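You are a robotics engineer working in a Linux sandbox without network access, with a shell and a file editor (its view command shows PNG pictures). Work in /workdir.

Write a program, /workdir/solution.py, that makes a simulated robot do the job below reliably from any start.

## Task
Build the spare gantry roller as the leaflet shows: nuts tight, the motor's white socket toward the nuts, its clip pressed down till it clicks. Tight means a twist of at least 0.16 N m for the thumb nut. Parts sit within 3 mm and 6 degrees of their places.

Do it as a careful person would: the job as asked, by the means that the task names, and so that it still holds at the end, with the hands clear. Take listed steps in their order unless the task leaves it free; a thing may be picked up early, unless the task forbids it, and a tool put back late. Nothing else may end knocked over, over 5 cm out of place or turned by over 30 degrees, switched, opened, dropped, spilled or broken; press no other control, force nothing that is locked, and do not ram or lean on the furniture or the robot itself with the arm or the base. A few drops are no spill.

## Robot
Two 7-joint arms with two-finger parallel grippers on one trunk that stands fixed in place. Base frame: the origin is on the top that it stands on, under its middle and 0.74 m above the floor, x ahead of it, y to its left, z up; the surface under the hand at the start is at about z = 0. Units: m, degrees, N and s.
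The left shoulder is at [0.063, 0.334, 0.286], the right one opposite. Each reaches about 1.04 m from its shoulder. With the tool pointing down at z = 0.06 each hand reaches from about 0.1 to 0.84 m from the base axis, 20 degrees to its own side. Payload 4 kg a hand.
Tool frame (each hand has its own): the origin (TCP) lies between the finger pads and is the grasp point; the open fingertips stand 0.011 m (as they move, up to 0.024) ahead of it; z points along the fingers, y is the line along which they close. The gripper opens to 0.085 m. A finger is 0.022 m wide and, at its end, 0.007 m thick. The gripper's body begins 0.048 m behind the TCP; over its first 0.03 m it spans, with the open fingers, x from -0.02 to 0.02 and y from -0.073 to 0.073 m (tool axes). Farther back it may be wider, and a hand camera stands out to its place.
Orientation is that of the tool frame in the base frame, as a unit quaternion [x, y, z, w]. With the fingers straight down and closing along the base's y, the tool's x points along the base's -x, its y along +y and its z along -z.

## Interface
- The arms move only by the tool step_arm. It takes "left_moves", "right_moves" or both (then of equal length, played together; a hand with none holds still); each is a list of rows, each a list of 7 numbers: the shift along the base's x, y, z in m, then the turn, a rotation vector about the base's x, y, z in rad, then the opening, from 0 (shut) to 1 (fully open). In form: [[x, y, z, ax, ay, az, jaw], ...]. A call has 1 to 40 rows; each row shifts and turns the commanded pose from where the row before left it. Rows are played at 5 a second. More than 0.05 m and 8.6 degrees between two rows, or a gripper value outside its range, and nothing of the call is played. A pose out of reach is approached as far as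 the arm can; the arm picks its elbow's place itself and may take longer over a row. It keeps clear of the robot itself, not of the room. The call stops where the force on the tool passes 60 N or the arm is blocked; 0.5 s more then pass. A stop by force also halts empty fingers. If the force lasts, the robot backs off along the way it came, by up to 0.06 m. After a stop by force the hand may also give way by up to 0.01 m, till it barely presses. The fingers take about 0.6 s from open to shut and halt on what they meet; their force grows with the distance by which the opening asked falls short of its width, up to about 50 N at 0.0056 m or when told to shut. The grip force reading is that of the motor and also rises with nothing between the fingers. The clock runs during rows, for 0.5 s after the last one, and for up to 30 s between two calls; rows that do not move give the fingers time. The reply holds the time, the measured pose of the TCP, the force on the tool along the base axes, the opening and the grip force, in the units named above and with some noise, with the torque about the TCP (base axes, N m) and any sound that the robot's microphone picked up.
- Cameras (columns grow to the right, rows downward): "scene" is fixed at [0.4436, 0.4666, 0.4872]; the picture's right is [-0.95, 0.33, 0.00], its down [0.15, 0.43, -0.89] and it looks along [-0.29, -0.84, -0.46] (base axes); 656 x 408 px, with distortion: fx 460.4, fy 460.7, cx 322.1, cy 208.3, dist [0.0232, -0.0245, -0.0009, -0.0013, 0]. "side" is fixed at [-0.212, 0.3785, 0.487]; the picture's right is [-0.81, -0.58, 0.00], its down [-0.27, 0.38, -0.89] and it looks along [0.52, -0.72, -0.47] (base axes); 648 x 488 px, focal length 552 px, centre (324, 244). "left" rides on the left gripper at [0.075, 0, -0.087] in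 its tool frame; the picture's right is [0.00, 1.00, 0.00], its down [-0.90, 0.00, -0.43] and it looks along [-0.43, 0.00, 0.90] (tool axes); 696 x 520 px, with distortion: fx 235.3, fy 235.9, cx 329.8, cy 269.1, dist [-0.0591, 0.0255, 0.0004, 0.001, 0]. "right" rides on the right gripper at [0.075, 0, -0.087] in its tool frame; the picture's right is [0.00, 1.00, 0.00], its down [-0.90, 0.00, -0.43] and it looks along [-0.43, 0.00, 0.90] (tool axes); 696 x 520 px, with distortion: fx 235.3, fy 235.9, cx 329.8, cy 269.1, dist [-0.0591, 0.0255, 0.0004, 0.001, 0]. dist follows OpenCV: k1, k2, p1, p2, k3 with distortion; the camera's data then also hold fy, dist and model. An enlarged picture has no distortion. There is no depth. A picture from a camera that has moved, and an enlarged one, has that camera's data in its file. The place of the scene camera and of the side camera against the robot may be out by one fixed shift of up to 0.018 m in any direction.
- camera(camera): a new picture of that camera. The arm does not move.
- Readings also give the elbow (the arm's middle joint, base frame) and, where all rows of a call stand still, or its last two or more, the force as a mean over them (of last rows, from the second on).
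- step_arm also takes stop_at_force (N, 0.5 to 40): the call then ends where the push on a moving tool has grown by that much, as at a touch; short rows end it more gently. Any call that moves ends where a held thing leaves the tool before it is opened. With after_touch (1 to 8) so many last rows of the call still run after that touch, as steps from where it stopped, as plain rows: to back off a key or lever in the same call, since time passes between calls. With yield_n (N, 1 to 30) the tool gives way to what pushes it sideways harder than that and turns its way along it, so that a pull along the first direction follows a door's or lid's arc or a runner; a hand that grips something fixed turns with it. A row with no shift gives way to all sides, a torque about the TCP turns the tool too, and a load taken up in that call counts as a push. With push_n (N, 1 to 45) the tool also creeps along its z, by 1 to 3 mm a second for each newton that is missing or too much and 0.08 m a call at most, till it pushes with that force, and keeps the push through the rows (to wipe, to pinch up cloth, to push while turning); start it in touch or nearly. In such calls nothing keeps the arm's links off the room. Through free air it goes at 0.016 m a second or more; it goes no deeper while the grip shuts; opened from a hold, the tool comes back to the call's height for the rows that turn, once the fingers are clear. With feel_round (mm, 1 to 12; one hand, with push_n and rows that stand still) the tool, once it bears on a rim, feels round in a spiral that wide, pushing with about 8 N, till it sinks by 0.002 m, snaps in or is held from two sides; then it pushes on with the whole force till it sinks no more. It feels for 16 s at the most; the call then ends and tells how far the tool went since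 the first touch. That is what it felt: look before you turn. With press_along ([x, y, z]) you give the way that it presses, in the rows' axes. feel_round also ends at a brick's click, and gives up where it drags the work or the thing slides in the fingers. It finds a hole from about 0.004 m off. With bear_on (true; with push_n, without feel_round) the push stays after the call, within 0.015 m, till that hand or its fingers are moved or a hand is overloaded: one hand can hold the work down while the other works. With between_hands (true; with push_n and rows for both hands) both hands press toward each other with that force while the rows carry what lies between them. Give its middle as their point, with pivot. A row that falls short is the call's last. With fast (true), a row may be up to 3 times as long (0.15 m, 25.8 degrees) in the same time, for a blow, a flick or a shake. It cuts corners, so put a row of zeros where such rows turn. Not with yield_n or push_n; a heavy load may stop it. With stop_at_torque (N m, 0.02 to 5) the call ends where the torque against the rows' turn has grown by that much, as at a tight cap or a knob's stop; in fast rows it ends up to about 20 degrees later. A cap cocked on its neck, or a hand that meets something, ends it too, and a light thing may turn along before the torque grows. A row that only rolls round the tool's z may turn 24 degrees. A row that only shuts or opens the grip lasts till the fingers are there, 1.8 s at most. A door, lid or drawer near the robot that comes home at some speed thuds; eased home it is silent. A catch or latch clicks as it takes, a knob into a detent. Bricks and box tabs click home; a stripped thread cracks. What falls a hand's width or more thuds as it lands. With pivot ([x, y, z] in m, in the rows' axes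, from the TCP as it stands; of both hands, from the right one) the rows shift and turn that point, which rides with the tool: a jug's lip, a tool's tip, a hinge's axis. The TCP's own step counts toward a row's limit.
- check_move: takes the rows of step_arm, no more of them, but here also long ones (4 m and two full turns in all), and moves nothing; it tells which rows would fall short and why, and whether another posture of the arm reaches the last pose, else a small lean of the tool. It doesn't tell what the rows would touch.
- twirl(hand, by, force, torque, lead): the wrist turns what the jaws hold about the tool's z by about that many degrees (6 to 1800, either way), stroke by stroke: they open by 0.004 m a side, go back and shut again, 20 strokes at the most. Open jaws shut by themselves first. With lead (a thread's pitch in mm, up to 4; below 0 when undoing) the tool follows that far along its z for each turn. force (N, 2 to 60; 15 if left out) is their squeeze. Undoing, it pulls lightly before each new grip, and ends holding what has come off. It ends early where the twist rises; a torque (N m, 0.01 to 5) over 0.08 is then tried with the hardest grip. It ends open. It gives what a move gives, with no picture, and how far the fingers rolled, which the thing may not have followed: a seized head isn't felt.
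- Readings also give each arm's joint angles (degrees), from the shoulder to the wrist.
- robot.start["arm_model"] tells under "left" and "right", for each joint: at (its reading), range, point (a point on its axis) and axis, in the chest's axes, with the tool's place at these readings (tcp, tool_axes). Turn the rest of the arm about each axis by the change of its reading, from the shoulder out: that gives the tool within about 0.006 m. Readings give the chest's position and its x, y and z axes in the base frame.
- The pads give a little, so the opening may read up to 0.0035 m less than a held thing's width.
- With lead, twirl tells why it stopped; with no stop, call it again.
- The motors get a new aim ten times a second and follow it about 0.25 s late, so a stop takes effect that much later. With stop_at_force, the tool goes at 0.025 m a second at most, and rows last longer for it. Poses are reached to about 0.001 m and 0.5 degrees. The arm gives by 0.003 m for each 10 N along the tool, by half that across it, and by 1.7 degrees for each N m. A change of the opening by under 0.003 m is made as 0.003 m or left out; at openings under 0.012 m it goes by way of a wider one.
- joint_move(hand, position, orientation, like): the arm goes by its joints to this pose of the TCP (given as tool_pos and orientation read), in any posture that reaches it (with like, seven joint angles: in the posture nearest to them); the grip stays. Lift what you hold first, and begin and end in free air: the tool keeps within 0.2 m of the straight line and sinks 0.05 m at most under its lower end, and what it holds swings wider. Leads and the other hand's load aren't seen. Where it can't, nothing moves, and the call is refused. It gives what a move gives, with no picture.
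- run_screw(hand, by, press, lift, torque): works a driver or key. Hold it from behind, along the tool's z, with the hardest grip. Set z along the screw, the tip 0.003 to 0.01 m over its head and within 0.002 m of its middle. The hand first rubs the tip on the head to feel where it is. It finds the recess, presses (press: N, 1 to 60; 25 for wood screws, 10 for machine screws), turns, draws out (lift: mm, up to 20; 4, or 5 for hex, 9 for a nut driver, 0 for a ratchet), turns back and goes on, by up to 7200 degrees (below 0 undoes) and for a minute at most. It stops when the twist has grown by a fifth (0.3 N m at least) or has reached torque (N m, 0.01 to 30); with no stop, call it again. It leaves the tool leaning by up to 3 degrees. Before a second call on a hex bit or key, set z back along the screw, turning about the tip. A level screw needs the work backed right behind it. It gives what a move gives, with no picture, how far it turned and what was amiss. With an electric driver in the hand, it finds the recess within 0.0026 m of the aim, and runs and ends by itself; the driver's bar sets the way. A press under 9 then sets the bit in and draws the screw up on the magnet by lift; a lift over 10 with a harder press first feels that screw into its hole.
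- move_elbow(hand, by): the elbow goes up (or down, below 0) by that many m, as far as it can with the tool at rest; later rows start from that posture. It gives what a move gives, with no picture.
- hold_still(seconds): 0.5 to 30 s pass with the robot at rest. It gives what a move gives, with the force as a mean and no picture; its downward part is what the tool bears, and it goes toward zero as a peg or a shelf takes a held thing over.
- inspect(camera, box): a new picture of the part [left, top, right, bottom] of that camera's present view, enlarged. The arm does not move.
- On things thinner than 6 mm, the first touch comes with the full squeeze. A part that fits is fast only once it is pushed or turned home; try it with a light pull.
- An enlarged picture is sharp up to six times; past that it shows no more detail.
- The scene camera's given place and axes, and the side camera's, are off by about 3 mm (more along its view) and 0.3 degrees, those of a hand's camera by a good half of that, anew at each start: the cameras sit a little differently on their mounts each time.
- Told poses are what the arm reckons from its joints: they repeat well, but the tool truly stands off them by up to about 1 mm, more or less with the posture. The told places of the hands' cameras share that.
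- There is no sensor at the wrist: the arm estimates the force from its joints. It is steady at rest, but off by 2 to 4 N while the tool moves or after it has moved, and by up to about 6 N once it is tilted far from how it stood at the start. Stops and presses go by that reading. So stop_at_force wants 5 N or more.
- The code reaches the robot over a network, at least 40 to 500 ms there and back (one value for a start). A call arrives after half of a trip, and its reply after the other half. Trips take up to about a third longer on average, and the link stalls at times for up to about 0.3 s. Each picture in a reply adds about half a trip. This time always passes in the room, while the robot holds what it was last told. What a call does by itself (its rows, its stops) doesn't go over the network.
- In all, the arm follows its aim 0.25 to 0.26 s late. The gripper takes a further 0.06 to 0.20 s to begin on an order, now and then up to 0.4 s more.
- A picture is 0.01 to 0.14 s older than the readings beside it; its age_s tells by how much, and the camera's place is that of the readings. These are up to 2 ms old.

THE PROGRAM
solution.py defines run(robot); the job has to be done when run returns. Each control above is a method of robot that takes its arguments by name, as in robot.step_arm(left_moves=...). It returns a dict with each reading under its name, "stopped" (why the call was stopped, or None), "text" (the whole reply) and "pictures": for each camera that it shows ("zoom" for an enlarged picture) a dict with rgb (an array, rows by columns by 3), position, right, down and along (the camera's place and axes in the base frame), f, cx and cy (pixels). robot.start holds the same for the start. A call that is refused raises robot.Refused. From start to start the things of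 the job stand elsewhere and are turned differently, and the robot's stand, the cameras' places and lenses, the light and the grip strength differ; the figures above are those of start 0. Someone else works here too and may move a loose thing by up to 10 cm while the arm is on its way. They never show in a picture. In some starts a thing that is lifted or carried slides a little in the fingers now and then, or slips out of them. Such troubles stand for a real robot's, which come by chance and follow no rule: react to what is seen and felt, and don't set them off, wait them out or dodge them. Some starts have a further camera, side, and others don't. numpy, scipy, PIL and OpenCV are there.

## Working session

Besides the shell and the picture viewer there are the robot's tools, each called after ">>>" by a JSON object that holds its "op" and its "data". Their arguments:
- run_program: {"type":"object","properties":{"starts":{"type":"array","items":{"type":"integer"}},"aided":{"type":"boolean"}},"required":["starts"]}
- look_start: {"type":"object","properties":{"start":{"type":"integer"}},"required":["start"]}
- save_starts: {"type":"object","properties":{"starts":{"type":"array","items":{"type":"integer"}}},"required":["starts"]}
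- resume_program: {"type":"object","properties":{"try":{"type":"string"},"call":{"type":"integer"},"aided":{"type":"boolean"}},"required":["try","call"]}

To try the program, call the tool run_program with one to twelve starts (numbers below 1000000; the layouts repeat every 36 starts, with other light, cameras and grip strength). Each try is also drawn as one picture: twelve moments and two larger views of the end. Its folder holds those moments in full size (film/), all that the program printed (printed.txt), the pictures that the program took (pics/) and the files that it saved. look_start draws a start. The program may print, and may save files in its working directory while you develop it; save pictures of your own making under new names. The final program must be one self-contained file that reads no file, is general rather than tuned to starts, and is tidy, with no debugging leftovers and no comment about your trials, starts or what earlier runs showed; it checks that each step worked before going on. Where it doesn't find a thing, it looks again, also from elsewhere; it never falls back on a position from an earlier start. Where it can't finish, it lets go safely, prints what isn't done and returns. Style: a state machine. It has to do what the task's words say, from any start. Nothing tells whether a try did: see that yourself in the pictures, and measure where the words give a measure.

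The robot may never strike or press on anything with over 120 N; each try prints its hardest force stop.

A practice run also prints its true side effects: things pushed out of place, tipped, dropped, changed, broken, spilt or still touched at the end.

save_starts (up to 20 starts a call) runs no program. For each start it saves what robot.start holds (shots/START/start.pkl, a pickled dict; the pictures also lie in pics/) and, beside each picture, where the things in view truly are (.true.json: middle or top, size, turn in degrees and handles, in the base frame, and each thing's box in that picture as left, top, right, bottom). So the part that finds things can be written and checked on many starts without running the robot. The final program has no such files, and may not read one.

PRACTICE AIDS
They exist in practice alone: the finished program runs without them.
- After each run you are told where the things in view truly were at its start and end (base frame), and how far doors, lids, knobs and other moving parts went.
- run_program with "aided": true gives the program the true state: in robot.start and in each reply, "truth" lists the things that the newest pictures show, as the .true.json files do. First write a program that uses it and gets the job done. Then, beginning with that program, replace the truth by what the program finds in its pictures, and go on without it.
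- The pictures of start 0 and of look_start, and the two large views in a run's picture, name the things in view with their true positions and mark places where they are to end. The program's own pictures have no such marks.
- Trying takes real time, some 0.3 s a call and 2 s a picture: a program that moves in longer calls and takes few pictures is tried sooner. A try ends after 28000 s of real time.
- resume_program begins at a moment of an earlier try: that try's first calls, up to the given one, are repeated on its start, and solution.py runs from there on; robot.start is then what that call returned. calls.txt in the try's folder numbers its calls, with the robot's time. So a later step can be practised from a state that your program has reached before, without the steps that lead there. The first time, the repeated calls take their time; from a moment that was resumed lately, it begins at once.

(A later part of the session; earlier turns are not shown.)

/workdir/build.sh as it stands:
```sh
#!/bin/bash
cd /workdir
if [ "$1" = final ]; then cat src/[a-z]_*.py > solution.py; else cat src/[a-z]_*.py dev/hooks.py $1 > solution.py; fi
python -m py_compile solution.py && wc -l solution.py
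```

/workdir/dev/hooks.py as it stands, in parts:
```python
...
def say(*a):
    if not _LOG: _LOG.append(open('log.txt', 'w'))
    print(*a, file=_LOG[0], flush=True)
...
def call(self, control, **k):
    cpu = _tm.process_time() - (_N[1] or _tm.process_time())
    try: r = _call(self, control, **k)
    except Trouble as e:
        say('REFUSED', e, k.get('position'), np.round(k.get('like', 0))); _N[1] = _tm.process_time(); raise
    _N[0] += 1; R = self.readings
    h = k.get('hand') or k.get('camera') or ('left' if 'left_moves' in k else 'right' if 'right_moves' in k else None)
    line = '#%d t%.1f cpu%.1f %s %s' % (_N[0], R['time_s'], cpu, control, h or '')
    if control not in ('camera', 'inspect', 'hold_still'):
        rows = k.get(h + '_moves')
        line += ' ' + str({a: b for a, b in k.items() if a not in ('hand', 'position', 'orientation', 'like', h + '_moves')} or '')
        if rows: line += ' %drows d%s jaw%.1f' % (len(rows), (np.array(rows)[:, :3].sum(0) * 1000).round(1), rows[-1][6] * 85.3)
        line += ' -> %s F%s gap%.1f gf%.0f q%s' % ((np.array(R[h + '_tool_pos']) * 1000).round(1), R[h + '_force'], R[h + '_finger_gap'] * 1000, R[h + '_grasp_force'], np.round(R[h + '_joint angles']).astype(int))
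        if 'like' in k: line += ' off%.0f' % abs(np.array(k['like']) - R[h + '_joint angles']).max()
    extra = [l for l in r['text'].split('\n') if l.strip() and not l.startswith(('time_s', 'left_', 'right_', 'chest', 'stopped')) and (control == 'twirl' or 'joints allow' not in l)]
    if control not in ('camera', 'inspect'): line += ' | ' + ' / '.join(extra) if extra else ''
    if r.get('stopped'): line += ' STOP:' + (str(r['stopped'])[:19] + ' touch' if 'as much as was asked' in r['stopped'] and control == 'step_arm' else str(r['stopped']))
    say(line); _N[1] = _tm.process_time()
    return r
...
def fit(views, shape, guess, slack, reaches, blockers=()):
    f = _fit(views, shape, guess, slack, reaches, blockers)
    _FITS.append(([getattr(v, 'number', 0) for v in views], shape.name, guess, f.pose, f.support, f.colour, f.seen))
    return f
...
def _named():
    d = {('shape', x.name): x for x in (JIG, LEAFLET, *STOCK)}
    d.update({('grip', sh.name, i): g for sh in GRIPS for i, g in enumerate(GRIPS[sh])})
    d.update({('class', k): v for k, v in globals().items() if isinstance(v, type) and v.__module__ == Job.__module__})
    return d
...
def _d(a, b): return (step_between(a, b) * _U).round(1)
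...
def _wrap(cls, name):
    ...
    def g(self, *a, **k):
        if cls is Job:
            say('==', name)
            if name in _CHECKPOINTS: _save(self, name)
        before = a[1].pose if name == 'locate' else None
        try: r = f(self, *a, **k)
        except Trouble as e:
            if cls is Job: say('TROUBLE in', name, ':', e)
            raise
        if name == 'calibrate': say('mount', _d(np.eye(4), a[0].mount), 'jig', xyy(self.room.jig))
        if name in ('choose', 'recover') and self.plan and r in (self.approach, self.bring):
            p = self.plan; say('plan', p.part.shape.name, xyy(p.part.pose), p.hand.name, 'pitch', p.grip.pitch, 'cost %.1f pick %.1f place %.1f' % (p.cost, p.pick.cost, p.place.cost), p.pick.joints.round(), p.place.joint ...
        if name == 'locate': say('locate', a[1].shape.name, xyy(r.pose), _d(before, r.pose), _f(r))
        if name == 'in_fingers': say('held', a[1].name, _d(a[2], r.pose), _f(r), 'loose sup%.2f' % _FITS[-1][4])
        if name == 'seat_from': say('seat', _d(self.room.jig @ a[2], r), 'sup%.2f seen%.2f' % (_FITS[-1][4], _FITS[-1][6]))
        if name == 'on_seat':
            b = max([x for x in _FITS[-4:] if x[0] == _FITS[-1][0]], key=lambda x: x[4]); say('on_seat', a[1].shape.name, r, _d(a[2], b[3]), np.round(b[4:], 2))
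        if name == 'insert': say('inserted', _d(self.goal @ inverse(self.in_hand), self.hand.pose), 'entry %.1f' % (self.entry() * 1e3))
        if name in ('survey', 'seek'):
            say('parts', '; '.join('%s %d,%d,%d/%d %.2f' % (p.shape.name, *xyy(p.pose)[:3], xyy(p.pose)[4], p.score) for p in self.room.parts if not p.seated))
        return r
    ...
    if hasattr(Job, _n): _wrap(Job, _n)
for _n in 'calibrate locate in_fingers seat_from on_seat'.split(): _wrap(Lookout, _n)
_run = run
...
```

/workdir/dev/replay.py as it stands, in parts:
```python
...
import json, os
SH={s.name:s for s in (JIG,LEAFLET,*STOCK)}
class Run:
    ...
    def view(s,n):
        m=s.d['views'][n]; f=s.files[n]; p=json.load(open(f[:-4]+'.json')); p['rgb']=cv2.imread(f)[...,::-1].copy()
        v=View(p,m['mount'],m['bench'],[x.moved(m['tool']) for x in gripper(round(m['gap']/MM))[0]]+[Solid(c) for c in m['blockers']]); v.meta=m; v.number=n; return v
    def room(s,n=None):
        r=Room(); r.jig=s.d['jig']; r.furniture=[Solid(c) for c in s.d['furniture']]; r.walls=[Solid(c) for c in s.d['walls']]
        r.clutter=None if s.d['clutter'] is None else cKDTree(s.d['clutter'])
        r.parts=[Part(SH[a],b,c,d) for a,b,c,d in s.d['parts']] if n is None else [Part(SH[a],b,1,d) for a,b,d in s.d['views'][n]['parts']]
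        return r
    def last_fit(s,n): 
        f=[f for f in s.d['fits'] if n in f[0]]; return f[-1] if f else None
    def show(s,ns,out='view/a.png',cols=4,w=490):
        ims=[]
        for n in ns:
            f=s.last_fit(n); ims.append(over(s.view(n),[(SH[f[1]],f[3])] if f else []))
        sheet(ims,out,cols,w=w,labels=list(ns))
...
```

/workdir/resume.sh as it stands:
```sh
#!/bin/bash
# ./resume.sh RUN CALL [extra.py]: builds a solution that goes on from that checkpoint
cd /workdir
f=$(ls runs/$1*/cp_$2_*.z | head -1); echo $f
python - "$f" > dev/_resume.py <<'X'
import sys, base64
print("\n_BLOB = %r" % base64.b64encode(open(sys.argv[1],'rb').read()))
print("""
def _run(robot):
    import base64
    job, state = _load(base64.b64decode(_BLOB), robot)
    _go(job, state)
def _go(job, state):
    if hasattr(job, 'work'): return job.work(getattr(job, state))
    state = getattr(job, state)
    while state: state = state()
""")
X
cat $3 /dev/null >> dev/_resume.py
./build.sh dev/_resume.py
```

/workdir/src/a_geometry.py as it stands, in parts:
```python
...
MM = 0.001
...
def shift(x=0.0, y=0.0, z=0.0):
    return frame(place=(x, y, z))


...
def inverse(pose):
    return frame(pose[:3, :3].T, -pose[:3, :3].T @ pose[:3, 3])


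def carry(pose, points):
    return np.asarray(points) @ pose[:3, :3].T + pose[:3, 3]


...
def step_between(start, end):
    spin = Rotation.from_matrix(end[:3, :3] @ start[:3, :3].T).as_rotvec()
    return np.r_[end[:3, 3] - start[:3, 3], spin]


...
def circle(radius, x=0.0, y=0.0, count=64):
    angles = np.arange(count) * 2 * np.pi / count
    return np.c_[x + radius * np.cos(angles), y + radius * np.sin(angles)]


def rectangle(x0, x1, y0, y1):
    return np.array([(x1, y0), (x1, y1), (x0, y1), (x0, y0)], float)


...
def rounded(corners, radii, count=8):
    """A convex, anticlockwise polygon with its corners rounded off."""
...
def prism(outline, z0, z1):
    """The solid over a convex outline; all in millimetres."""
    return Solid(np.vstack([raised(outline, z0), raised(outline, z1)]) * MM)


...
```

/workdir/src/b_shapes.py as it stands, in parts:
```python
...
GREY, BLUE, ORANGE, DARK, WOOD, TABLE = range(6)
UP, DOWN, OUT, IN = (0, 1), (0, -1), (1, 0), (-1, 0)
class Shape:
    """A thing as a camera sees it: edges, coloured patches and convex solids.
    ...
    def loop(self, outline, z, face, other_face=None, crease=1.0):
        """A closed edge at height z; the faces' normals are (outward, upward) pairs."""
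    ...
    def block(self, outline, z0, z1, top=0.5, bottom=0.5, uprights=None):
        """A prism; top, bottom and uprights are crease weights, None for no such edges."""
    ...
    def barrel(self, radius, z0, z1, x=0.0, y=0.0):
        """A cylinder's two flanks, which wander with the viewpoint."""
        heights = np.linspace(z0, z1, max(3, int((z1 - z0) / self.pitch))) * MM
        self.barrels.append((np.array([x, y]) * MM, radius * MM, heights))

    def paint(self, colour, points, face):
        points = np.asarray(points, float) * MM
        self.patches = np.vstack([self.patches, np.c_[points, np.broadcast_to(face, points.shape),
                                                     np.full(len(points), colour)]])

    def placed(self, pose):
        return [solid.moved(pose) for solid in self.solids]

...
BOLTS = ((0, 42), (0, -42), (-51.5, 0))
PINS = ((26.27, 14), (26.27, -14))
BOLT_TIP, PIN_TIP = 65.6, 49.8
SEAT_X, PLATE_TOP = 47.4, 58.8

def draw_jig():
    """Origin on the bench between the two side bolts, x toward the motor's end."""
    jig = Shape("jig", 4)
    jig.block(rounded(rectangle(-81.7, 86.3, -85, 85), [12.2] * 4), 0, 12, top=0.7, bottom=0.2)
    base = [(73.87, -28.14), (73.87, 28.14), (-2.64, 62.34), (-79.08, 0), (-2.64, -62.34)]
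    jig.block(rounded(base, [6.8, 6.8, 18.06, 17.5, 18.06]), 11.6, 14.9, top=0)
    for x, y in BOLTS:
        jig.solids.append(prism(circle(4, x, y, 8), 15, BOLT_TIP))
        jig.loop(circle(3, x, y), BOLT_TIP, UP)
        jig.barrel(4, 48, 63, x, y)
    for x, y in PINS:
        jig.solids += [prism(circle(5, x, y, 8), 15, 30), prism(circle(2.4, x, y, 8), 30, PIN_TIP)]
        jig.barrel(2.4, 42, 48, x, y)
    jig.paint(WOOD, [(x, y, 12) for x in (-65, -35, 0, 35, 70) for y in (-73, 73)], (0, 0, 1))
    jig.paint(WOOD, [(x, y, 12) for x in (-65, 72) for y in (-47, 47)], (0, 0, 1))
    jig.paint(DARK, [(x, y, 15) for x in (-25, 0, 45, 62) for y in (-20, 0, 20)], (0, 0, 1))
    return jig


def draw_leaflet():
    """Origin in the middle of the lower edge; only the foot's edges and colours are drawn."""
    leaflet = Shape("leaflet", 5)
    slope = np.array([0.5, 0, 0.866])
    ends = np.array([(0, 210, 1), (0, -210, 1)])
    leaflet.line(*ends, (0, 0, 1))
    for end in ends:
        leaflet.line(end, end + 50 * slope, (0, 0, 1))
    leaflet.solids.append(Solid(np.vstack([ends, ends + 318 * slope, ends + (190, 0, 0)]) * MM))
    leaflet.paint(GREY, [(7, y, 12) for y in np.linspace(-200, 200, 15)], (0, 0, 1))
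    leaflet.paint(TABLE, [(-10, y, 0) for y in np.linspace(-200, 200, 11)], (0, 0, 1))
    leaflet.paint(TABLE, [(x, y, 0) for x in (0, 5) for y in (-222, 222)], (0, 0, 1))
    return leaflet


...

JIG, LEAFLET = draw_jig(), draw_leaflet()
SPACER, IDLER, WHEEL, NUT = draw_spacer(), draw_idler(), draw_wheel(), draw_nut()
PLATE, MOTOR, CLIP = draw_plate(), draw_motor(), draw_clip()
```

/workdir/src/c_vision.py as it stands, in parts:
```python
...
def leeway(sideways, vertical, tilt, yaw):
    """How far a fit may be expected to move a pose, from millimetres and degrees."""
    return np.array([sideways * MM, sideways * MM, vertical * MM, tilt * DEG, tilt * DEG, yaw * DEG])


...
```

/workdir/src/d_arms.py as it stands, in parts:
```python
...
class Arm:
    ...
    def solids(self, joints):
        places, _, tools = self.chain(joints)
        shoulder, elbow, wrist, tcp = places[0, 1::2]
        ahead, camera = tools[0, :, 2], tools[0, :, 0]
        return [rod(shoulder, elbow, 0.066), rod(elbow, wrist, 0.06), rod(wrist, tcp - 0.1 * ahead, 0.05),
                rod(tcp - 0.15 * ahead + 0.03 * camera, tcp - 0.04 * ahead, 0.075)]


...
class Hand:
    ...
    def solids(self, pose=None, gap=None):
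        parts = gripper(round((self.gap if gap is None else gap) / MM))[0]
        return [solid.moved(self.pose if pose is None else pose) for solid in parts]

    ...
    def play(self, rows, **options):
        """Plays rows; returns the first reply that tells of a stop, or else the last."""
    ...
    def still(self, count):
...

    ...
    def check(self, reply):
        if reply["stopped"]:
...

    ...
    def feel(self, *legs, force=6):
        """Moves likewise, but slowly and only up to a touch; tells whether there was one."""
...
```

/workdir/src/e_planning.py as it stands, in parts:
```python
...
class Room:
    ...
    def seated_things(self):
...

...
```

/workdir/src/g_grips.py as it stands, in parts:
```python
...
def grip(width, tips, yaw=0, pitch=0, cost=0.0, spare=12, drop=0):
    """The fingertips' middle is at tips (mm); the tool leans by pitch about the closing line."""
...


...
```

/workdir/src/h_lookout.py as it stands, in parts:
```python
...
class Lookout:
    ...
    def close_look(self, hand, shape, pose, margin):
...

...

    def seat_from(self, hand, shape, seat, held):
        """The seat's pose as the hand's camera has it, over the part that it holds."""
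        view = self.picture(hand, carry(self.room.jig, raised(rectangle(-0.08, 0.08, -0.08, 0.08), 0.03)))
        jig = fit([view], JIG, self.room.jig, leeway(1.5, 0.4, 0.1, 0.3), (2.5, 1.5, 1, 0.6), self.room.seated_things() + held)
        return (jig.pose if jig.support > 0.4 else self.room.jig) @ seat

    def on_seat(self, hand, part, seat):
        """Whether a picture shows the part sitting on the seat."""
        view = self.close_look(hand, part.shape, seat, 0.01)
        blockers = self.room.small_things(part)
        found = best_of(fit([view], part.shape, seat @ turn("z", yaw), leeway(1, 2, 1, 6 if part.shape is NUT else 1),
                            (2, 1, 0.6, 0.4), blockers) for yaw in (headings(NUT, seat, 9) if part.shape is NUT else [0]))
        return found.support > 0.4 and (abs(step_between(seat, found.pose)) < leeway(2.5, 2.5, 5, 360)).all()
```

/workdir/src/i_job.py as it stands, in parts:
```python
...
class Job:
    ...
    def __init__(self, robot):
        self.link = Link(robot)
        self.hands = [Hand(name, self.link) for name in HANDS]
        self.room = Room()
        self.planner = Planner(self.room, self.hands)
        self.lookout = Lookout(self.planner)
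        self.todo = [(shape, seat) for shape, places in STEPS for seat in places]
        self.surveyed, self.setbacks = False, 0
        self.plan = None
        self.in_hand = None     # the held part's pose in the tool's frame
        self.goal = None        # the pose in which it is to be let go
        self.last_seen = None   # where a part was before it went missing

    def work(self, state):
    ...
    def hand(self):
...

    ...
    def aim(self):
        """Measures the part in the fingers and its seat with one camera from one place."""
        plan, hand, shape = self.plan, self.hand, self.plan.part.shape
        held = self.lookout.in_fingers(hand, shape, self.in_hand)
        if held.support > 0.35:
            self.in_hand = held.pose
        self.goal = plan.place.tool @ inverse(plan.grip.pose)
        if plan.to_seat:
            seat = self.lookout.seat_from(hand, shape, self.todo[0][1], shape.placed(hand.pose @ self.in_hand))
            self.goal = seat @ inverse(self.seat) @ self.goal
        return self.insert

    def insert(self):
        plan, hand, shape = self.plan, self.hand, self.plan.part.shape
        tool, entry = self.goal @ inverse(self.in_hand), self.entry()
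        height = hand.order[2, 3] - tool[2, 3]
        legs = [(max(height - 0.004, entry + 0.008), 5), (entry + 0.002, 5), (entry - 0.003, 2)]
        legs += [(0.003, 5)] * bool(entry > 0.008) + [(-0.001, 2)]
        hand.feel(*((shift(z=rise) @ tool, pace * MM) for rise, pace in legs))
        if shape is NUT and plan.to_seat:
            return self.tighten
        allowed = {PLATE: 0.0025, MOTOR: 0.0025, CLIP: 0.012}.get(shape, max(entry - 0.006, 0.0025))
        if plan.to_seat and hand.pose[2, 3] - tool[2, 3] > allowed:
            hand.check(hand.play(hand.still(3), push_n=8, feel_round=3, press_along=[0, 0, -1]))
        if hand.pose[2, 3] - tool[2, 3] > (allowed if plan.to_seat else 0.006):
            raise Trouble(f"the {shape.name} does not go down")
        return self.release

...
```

View /workdir/view/a.png

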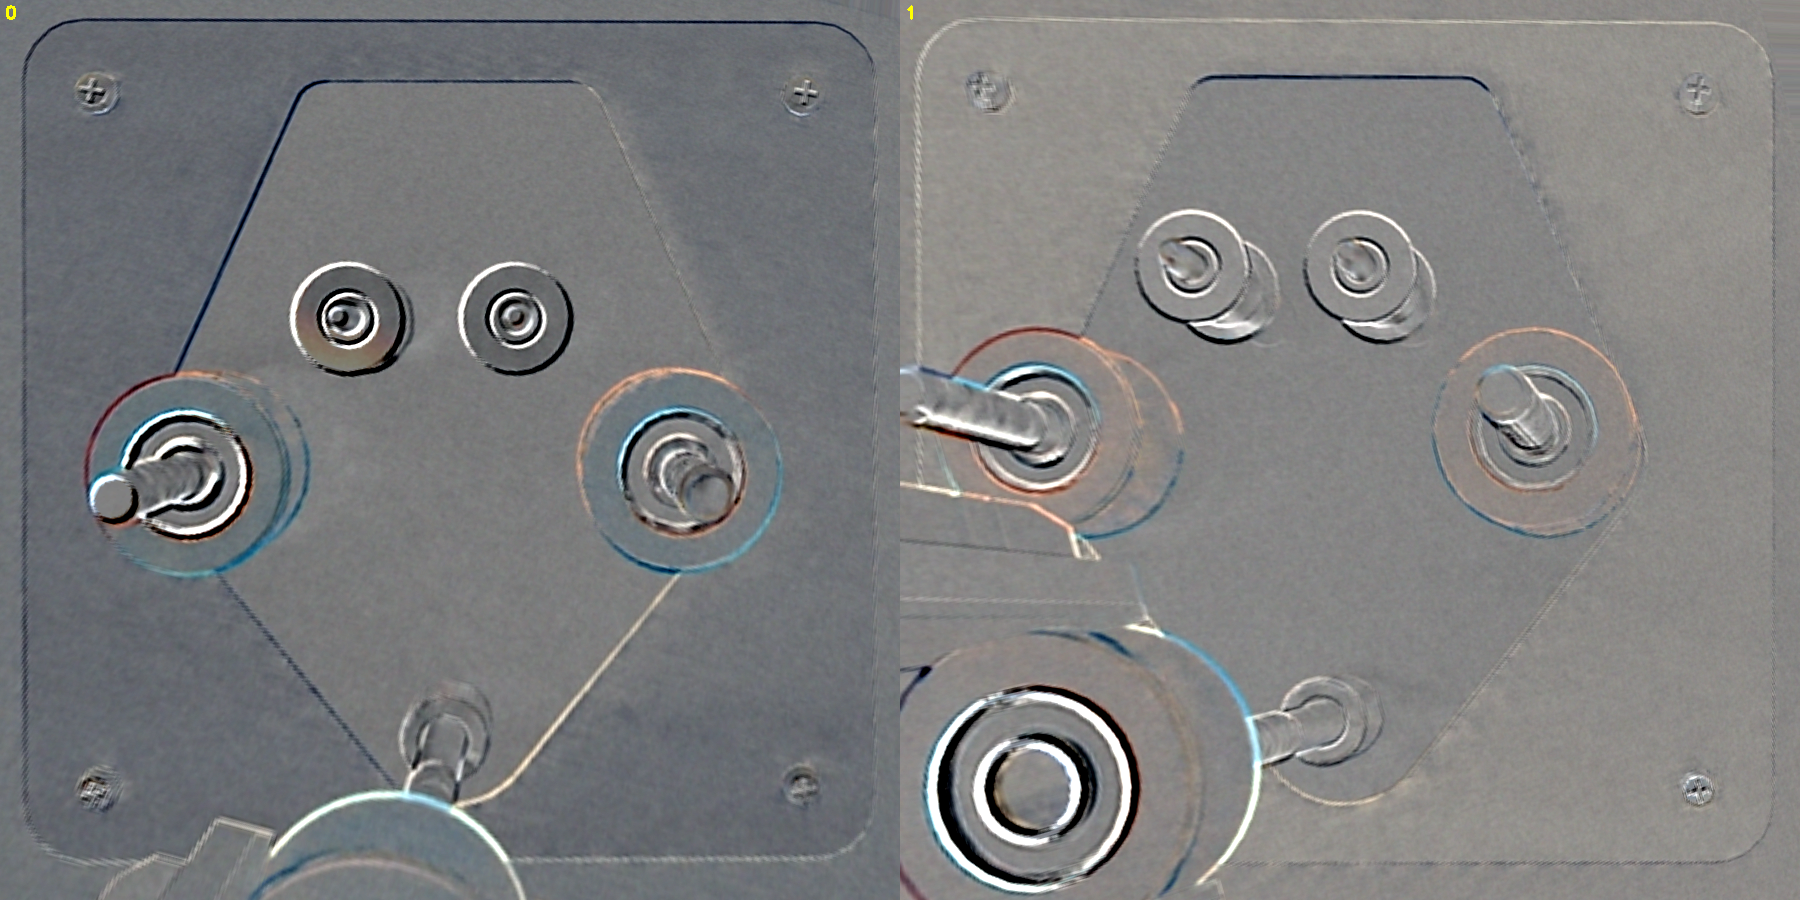

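```bash
cd /workdir
python - <<'X'
import re
p='src/b_shapes.py'; s=open(p).read()
a=s.index('def draw_jig():'); b=s.index('def draw_leaflet')
s=s[:a]+'''def draw_board(shape):
    """Origin on the bench between the two side bolts, x toward the motor's end."""
    shape.block(rounded(rectangle(-81.7, 86.3, -85, 85), [12.2] * 4), 0, 12, top=0.7, bottom=0.2)
    shape.paint(WOOD, [(x, y, 12) for x in (-65, -35, 0, 35, 70) for y in (-73, 73)], (0, 0, 1))
    shape.paint(WOOD, [(x, y, 12) for x in (-65, 72) for y in (-47, 47)], (0, 0, 1))
    return shape


def draw_base(shape):
    """The black plate with the bolts and pins, which lies on the board with a little play."""
    corners = [(73.87, -28.14), (73.87, 28.14), (-2.64, 62.34), (-79.08, 0), (-2.64, -62.34)]
    shape.block(rounded(corners, [6.8, 6.8, 18.06, 17.5, 18.06]), 11.6, 14.9, top=0)
    for x, y in BOLTS:
        shape.solids.append(prism(circle(4, x, y, 8), 15, BOLT_TIP))
        shape.loop(circle(3, x, y), BOLT_TIP, UP)
        shape.barrel(4, 48, 63, x, y)
    for x, y in PINS:
        shape.solids += [prism(circle(5, x, y, 8), 15, 30), prism(circle(2.4, x, y, 8), 30, PIN_TIP)]
        shape.barrel(2.4, 42, 48, x, y)
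    shape.paint(DARK, [(x, y, 15) for x in (-25, 0, 45, 62) for y in (-20, 0, 20)], (0, 0, 1))
    return shape


'''+s[b:]
s=s.replace('JIG, LEAFLET = draw_jig(), draw_leaflet()','BOARD, BASE = draw_board(Shape("board", 4)), draw_base(Shape("base", 3))\nJIG, LEAFLET = draw_base(draw_board(Shape("jig", 4))), draw_leaflet()')
open(p,'w').write(s)
X
sed -i 's/SH={s.name:s for s in (JIG,LEAFLET,\*STOCK)}/SH={s.name:s for s in (JIG,BOARD,BASE,LEAFLET,*STOCK)}/' dev/replay.py
sed -i 's/for x in (JIG, LEAFLET, \*STOCK)/for x in (JIG, BOARD, BASE, LEAFLET, *STOCK)/' dev/hooks.py
cat > dev/t7.py <<'X'
from replay import *
U=[1e3,1e3,1e3,57.3,57.3,57.3]
for name in sys.argv[1:]:
  r=Run(name); print(name)
  for n in sorted(r.files):
    f=r.last_fit(n)
    if not f or f[1]!='jig': continue
    v=r.view(n); J=f[3]; room=r.room(n); bl=room.seated_things()
    hf=r.last_fit(n-1)
    if hf and hf[1]!='jig' and n>12: bl=bl+SH[hf[1]].placed(hf[3])
    a=fit([v],BOARD,J,leeway(3,3,1,1),(1.5,1,0.6),bl+BASE.placed(J)); b=fit([v],BASE,J,leeway(3,3,1,1),(1.5,1,0.6),bl)
    print(n,(step_between(r.d['jig'],a.pose)*U).round(1),'%.2f'%a.support,(step_between(r.d['jig'],b.pose)*U).round(1),'%.2f'%b.support,'diff',(step_between(a.pose,b.pose)*U).round(1),' eye',(carry(inverse(J),v.eye)*1000).round())
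X
python dev/t7.py 012 011_start5 010
```

```text
012
3 [-1.2 -1.8  4.4  0.3 -0.1 -0. ] 0.98 [-1.3 -1.8  4.3  0.3  0.1  0. ] 0.82 diff [-0.2 -0.1 -0.1 -0.   0.2  0. ]  eye [-80. -32. 285.]
6 [-2.1  0.6  4.1  0.4 -0.1 -0. ] 0.98 [-2.   0.6  3.8  0.5 -0.  -0.1] 0.79 diff [ 0.   0.  -0.3  0.   0.1 -0. ]  eye [-67.  40. 255.]
9 [-0.9  1.7  4.2  0.5 -0.3 -0. ] 0.97 [-0.8  2.   4.3  0.6 -0.2 -0. ] 0.85 diff [0.  0.3 0.1 0.2 0.1 0. ]  eye [  4.  65. 284.]
46 [ 0.4 -0.1  0.1  0.2 -0.  -0. ] 0.96 [0.2 0.1 0.1 0.3 0.3 0. ] 0.87 diff [-0.2  0.2  0.   0.1  0.3  0. ]  eye [  9.  86. 195.]
58 [ 1.3 -2.4  0.9  0.3 -0.2 -0.2] 0.96 [ 1.4 -2.3  0.8  0.2 -0.  -0.3] 0.77 diff [ 0.2  0.1 -0.1 -0.1  0.1 -0.1]  eye [ 27. 100. 149.]
70 [-1.4 -0.   0.1  0.5 -0.3 -0.1] 0.98 [-1.2  0.2 -0.2  0.6 -0.2 -0.2] 0.83 diff [ 0.2  0.3 -0.2  0.   0.1 -0.1]  eye [ 82.  -6. 176.]
82 [-1.3  0.9  0.1  0.3 -0.3  0. ] 0.87 [-1.4  0.5  0.3 -0.1  0.3  0.1] 0.76 diff [-0.1 -0.4  0.2 -0.4  0.5  0. ]  eye [ -37. -105.  196.]
94 [-0.9  0.3  0.3  0.4 -0.4 -0. ] 0.98 [-0.6  0.   0.8  0.4 -0.3  0.3] 0.66 diff [ 0.4 -0.3  0.4 -0.   0.1  0.3]  eye [-52. -73. 195.]
107 [-0.8 -0.2  0.   0.4 -0.4 -0. ] 0.97 [-0.5 -0.4 -0.7  0.6 -0.3  0.2] 0.89 diff [ 0.3 -0.2 -0.7  0.2  0.   0.2]  eye [ 19. -29. 195.]
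119 [-0.7  0.3  0.2  0.3 -0.4  0. ] 0.85 [-0.4  0.1  0.   0.5 -0.1  0.1] 0.74 diff [ 0.3 -0.2 -0.1  0.1  0.3  0.1]  eye [ -20. -112.  195.]
131 [-1.5  0.8  0.6  0.6 -0.4 -0. ] 0.97 [-1.   0.5  0.9  0.5 -0.2  0.2] 0.71 diff [ 0.5 -0.4  0.3 -0.1  0.2  0.2]  eye [ -4. -81. 174.]
137 [-1.5  0.2  0.6  0.6 -0.3 -0. ] 0.96 [-1.7  0.1  0.4  0.7 -0.3  0.3] 0.75 diff [-0.2 -0.1 -0.3  0.2  0.1  0.3]  eye [ 30. -48. 174.]
143 [-1.2 -0.6  0.2  0.6 -0.2 -0. ] 0.98 [-1.2 -0.5 -0.2  0.6 -0.1  0.4] 0.80 diff [-0.   0.2 -0.4 -0.   0.1  0.4]  eye [ 44.  -2. 174.]
159 [-0.8 -0.4 -0.1  0.6 -0.2  0. ] 0.97 [-0.8  0.  -0.4  0.6 -0.2  0. ] 0.79 diff [ 0.   0.4 -0.4  0.   0.1  0. ]  eye [ 21. -20. 194.]
165 [-0.8 -0.3  0.3  0.6 -0.3 -0. ] 0.98 [-1.  -0.3  0.2  0.6 -0.3  0.3] 0.80 diff [-0.2  0.  -0.1 -0.   0.   0.3]  eye [  1. -53. 194.]
171 [-1.1  0.2  0.4  0.5 -0.4  0. ] 0.98 [-1.3  0.   0.4  0.6 -0.3  0.1] 0.81 diff [-0.3 -0.2  0.   0.1  0.1  0.1]  eye [-33. -71. 194.]
188 [-1.1  0.2  0.3  0.5 -0.3 -0. ] 0.97 [-1.6  0.   0.4  0.5 -0.3  0.1] 0.76 diff [-0.5 -0.2  0.1  0.   0.   0.2]  eye [-32. -71. 194.]
194 [-1.  -0.4  0.4  0.5 -0.3  0. ] 0.98 [-1.4 -0.5  0.1  0.6 -0.3  0.1] 0.79 diff [-0.4 -0.1 -0.3  0.1  0.   0.1]  eye [  0. -53. 195.]
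200 [-0.5 -0.3  0.1  0.6 -0.2  0. ] 0.98 [-1.1 -0.4 -0.5  0.7 -0.2  0.2] 0.84 diff [-0.5 -0.1 -0.6  0.1  0.   0.2]  eye [ 21. -20. 194.]
011_start5
3 [ 1.5 -0.6 -1.3 -0.   0.2  0.1] 0.98 [ 1.4 -0.5 -1.5  0.1  0.2  0.1] 0.87 diff [-0.   0.1 -0.2  0.1  0.1 -0.1]  eye [-37.  66. 289.]
6 [ 2.   1.6 -1.4 -0.1  0.1  0.1] 0.96 [ 1.7  1.6 -1.2 -0.1  0.3  0.1] 0.85 diff [-0.3 -0.   0.2 -0.   0.2 -0. ]  eye [-74.  -2. 259.]
9 [ 0.2  3.3 -1.1 -0.   0.   0.1] 0.97 [ 0.1  3.1 -1.1 -0.1  0.1  0.2] 0.87 diff [-0.1 -0.2  0.  -0.1  0.1  0. ]  eye [-35. -67. 289.]
30 [-2.8 -1.4  3.9  0.1  0.4  0. ] 0.97 [-2.9 -1.5  3.8 -0.   0.5  0.1] 0.85 diff [-0.1 -0.2 -0.1 -0.1  0.1  0.1]  eye [-36. -63. 285.]
33 [-2.8  1.7  3.6  0.2  0.2 -0. ] 0.96 [-3.1  1.7  3.7  0.2  0.3 -0. ] 0.86 diff [-0.3 -0.   0.1  0.   0.1 -0. ]  eye [-72.  -0. 255.]
36 [ 0.3  3.1  3.5  0.  -0.1  0. ] 0.97 [ 0.2  3.3  3.2  0.2 -0.  -0. ] 0.87 diff [-0.   0.1 -0.2  0.1  0.1 -0.1]  eye [-37.  62. 285.]
57 [-0.1  0.1  0.1  0.1  0.1 -0. ] 0.97 [-0.2  0.1 -0.   0.1  0.2  0.1] 0.80 diff [-0.1  0.  -0.2 -0.   0.1  0.1]  eye [-25. -38. 194.]
010
```

```bash
cd /workdir && python - <<'X'
p='src/h_lookout.py'; s=open(p).read()
a=s.index('    def seat_from('); b=s.index('    def on_seat(')
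s=s[:a]+'''    def jig_from(self, hand, held):
        """The jig's pose as the hand's camera has it from here, by the base or by the plate on it."""
        plate = next((part for part in self.room.parts if part.seated and part.shape is PLATE), None)
        shape, offset = (BASE, np.eye(4)) if plate is None else (PLATE, shift(z=PLATE_TOP * MM))
        others = [solid for part in self.room.parts if part.seated and part is not plate for solid in part.solids()]
        view = self.close_look(hand, shape, self.room.jig @ offset, 0.004)
        found = fit([view], shape, self.room.jig @ offset, leeway(2, 1.5, 0.6, 0.6), (2.5, 1.5, 1, 0.6, 0.4), others + held)
        return found.pose @ inverse(offset) if found.support > 0.4 else self.room.jig

'''+s[b:]
open(p,'w').write(s)
p='src/i_job.py'; s=open(p).read()
s=s.replace('''            seat = self.lookout.seat_from(hand, shape, self.todo[0][1], shape.placed(hand.pose @ self.in_hand))
            self.goal = seat @ inverse(self.seat) @ self.goal
''','''            jig = self.lookout.jig_from(hand, shape.placed(hand.pose @ self.in_hand))
            self.goal, self.upward = jig @ inverse(self.room.jig) @ self.goal, jig[:3, 2]
''')
s=s.replace('''        self.goal = plan.place.tool @ inverse(plan.grip.pose)
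        if plan''','''        self.goal, self.upward = plan.place.tool @ inverse(plan.grip.pose), np.array([0, 0, 1.0])
        if plan''')
s=s.replace('''hand.feel(*((shift(z=rise) @ tool, pace * MM) for rise, pace in legs))''','''hand.feel(*((shift(*rise * self.upward) @ tool, pace * MM) for rise, pace in legs))''')
s=s.replace('''            hand.check(hand.play(hand.still(3), push_n=8, feel_round=3, press_along=[0, 0, -1]))''','''            hand.play(hand.still(3), push_n=8, feel_round=3, press_along=[0, 0, -1])''')
s=s.replace('''        self.goal = None        # the pose in which it is to be let go
''','''        self.goal = None        # the pose in which it is to be let go
        self.upward = None      # the way that it is lowered there, backward
''')
open(p,'w').write(s)
p='dev/hooks.py'; s=open(p).read()
s=s.replace("""        if name == 'seat_from': say('seat', _d(self.room.jig @ a[2], r), """,""" 
        if name == 'jig_from': say('seat', _d(self.room.jig, r), """).replace("in_fingers seat_from","in_fingers jig_from")
s=s.replace("""    if r.get('stopped'): line +=""","""    if control == 'step_arm' and r.get('stopped'): line += ' T%s' % R[h + '_wrist_torque']
    if r.get('stopped'): line +=""")
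open(p,'w').write(s)
X
cat > dev/show.sh <<'X'
#!/bin/bash
# dev/show.sh RUN [from-pattern]: compact log
f=$(ls -d /workdir/runs/$1* | tail -1)/log.txt
awk -v pat="${2:-.}" '$0~pat{p=1} p' $f | grep -v '^#.*\(inspect\|camera\|hold_still\)' | grep -v '^==' | sed -e 's/ cpu[0-9.-]*//' -e 's/step_arm //' -e "s/'//g" -e 's/ q\[[^]]*\]//' -e 's/stop_at_force/saf/' -e 's/; the commanded pose is now the measured one//' -e 's/  */ /g' | cut -c1-${W:-240}
X
chmod +x dev/show.sh; ./resume.sh 012 129
```

```text
runs/012_start3/cp_129_aim.z
2165 solution.py
```

>>> {"op": "resume_program", "data": {"try": "012", "call": 129}}

```text
refused: try: one of 003_start7, 004_start7, 005_start7, 006_start15, 007_start15, 008_start15, 009_start15, 010_start15, 011_start5, 011_start3, 012_start3
```

>>> {"op": "resume_program", "data": {"try": "012_start3", "call": 129}}

```text
start 3: the program ran to its end; ended at 848 s after 157 calls; force stops 0; side effects: none; picture: runs/013_start3/film.png
truly, at the start (base frame, m): spacer middle [0.462, 0.136, 0.005], turned -115.0 degrees; spacer middle [0.427, 0.062, 0.005], turned -155.0 degrees; grooved wheel middle [0.222, 0.114, 0.007], turned 111.0 degrees; spacer middle [0.046, 0.132, 0.005], turned 176.0 degrees; spacer middle [0.059, 0.258, 0.005], turned 132.0 degrees; grooved wheel middle [0.309, 0.229, 0.007], turned 157.0 degrees; spacer middle [0.178, -0.1, 0.005], turned -132.0 degrees; spacer middle [0.248, 0.166, 0.005], turned -14.0 degrees; grooved wheel middle [0.334, 0.352, 0.007], turned 64.0 degrees; belt idler middle [0.425, 0.201, 0.006], turned -166.0 degrees; belt idler middle [0.079, 0.055, 0.006], turned -67.0 degrees; motor plate middle [0.375, -0.2, 0.019], turned 14.0 degrees; stepper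 motor middle [0.245, -0.52, 0.038], turned -109.0 degrees; thumb nut middle [0.518, -0.405, 0.009], turned -84.0 degrees; thumb nut middle [0.181, -0.291, 0.009], turned 17.0 degrees; thumb nut middle [0.266, -0.311, 0.009], turned -158.0 degrees
truly, at the end (base frame, m): spacer middle [0.28, -0.072, 0.045], turned -114.0 degrees; spacer middle [0.28, -0.072, 0.021], turned -170.0 degrees; grooved wheel middle [0.281, 0.012, 0.033], turned 112.0 degrees; spacer middle [0.281, 0.012, 0.045], turned 143.0 degrees; spacer middle [0.281, -0.072, 0.055], turned 145.0 degrees; grooved wheel middle [0.28, -0.072, 0.033], turned 110.0 degrees; spacer middle [0.281, 0.012, 0.021], turned -166.0 degrees; spacer middle [0.229, -0.03, 0.021], turned -20.0 degrees; grooved wheel middle [0.229, -0.03, 0.033], turned 94.0 degrees; belt idler middle [0.307, -0.016, 0.037], turned 157.0 degrees; belt idler middle [0.307, -0.044, 0.037], turned -35.0 degrees; motor plate middle [0.375, -0.2, 0.019], turned 14.0 degrees; stepper motor middle [0.245, -0.52, 0.038], turned -109.0 degrees; thumb nut middle [0.518, -0.405, 0.009], turned -84.0 degrees; thumb nut middle [0.181, -0.291, 0.009], turned 17.0 degrees; thumb nut middle [0.266, -0.311, 0.009], turned -158.0 degrees
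verify: the spacer is not on its seat
approach: no clear route for the right arm
verify: the spacer is not on its seat
choose: no way to take a spacer
choose: no way to take a spacer
choose: no way to take a spacer
choose: no way to take a spacer
choose: no way to take a spacer
choose: no way to take a spacer
approach: the spacer is not where it was
choose: no way to take a spacer
choose: no way to take a spacer
choose: no way to take a spacer
Not done: spacer, spacer, plate, nut, nut, nut, motor, clip
```

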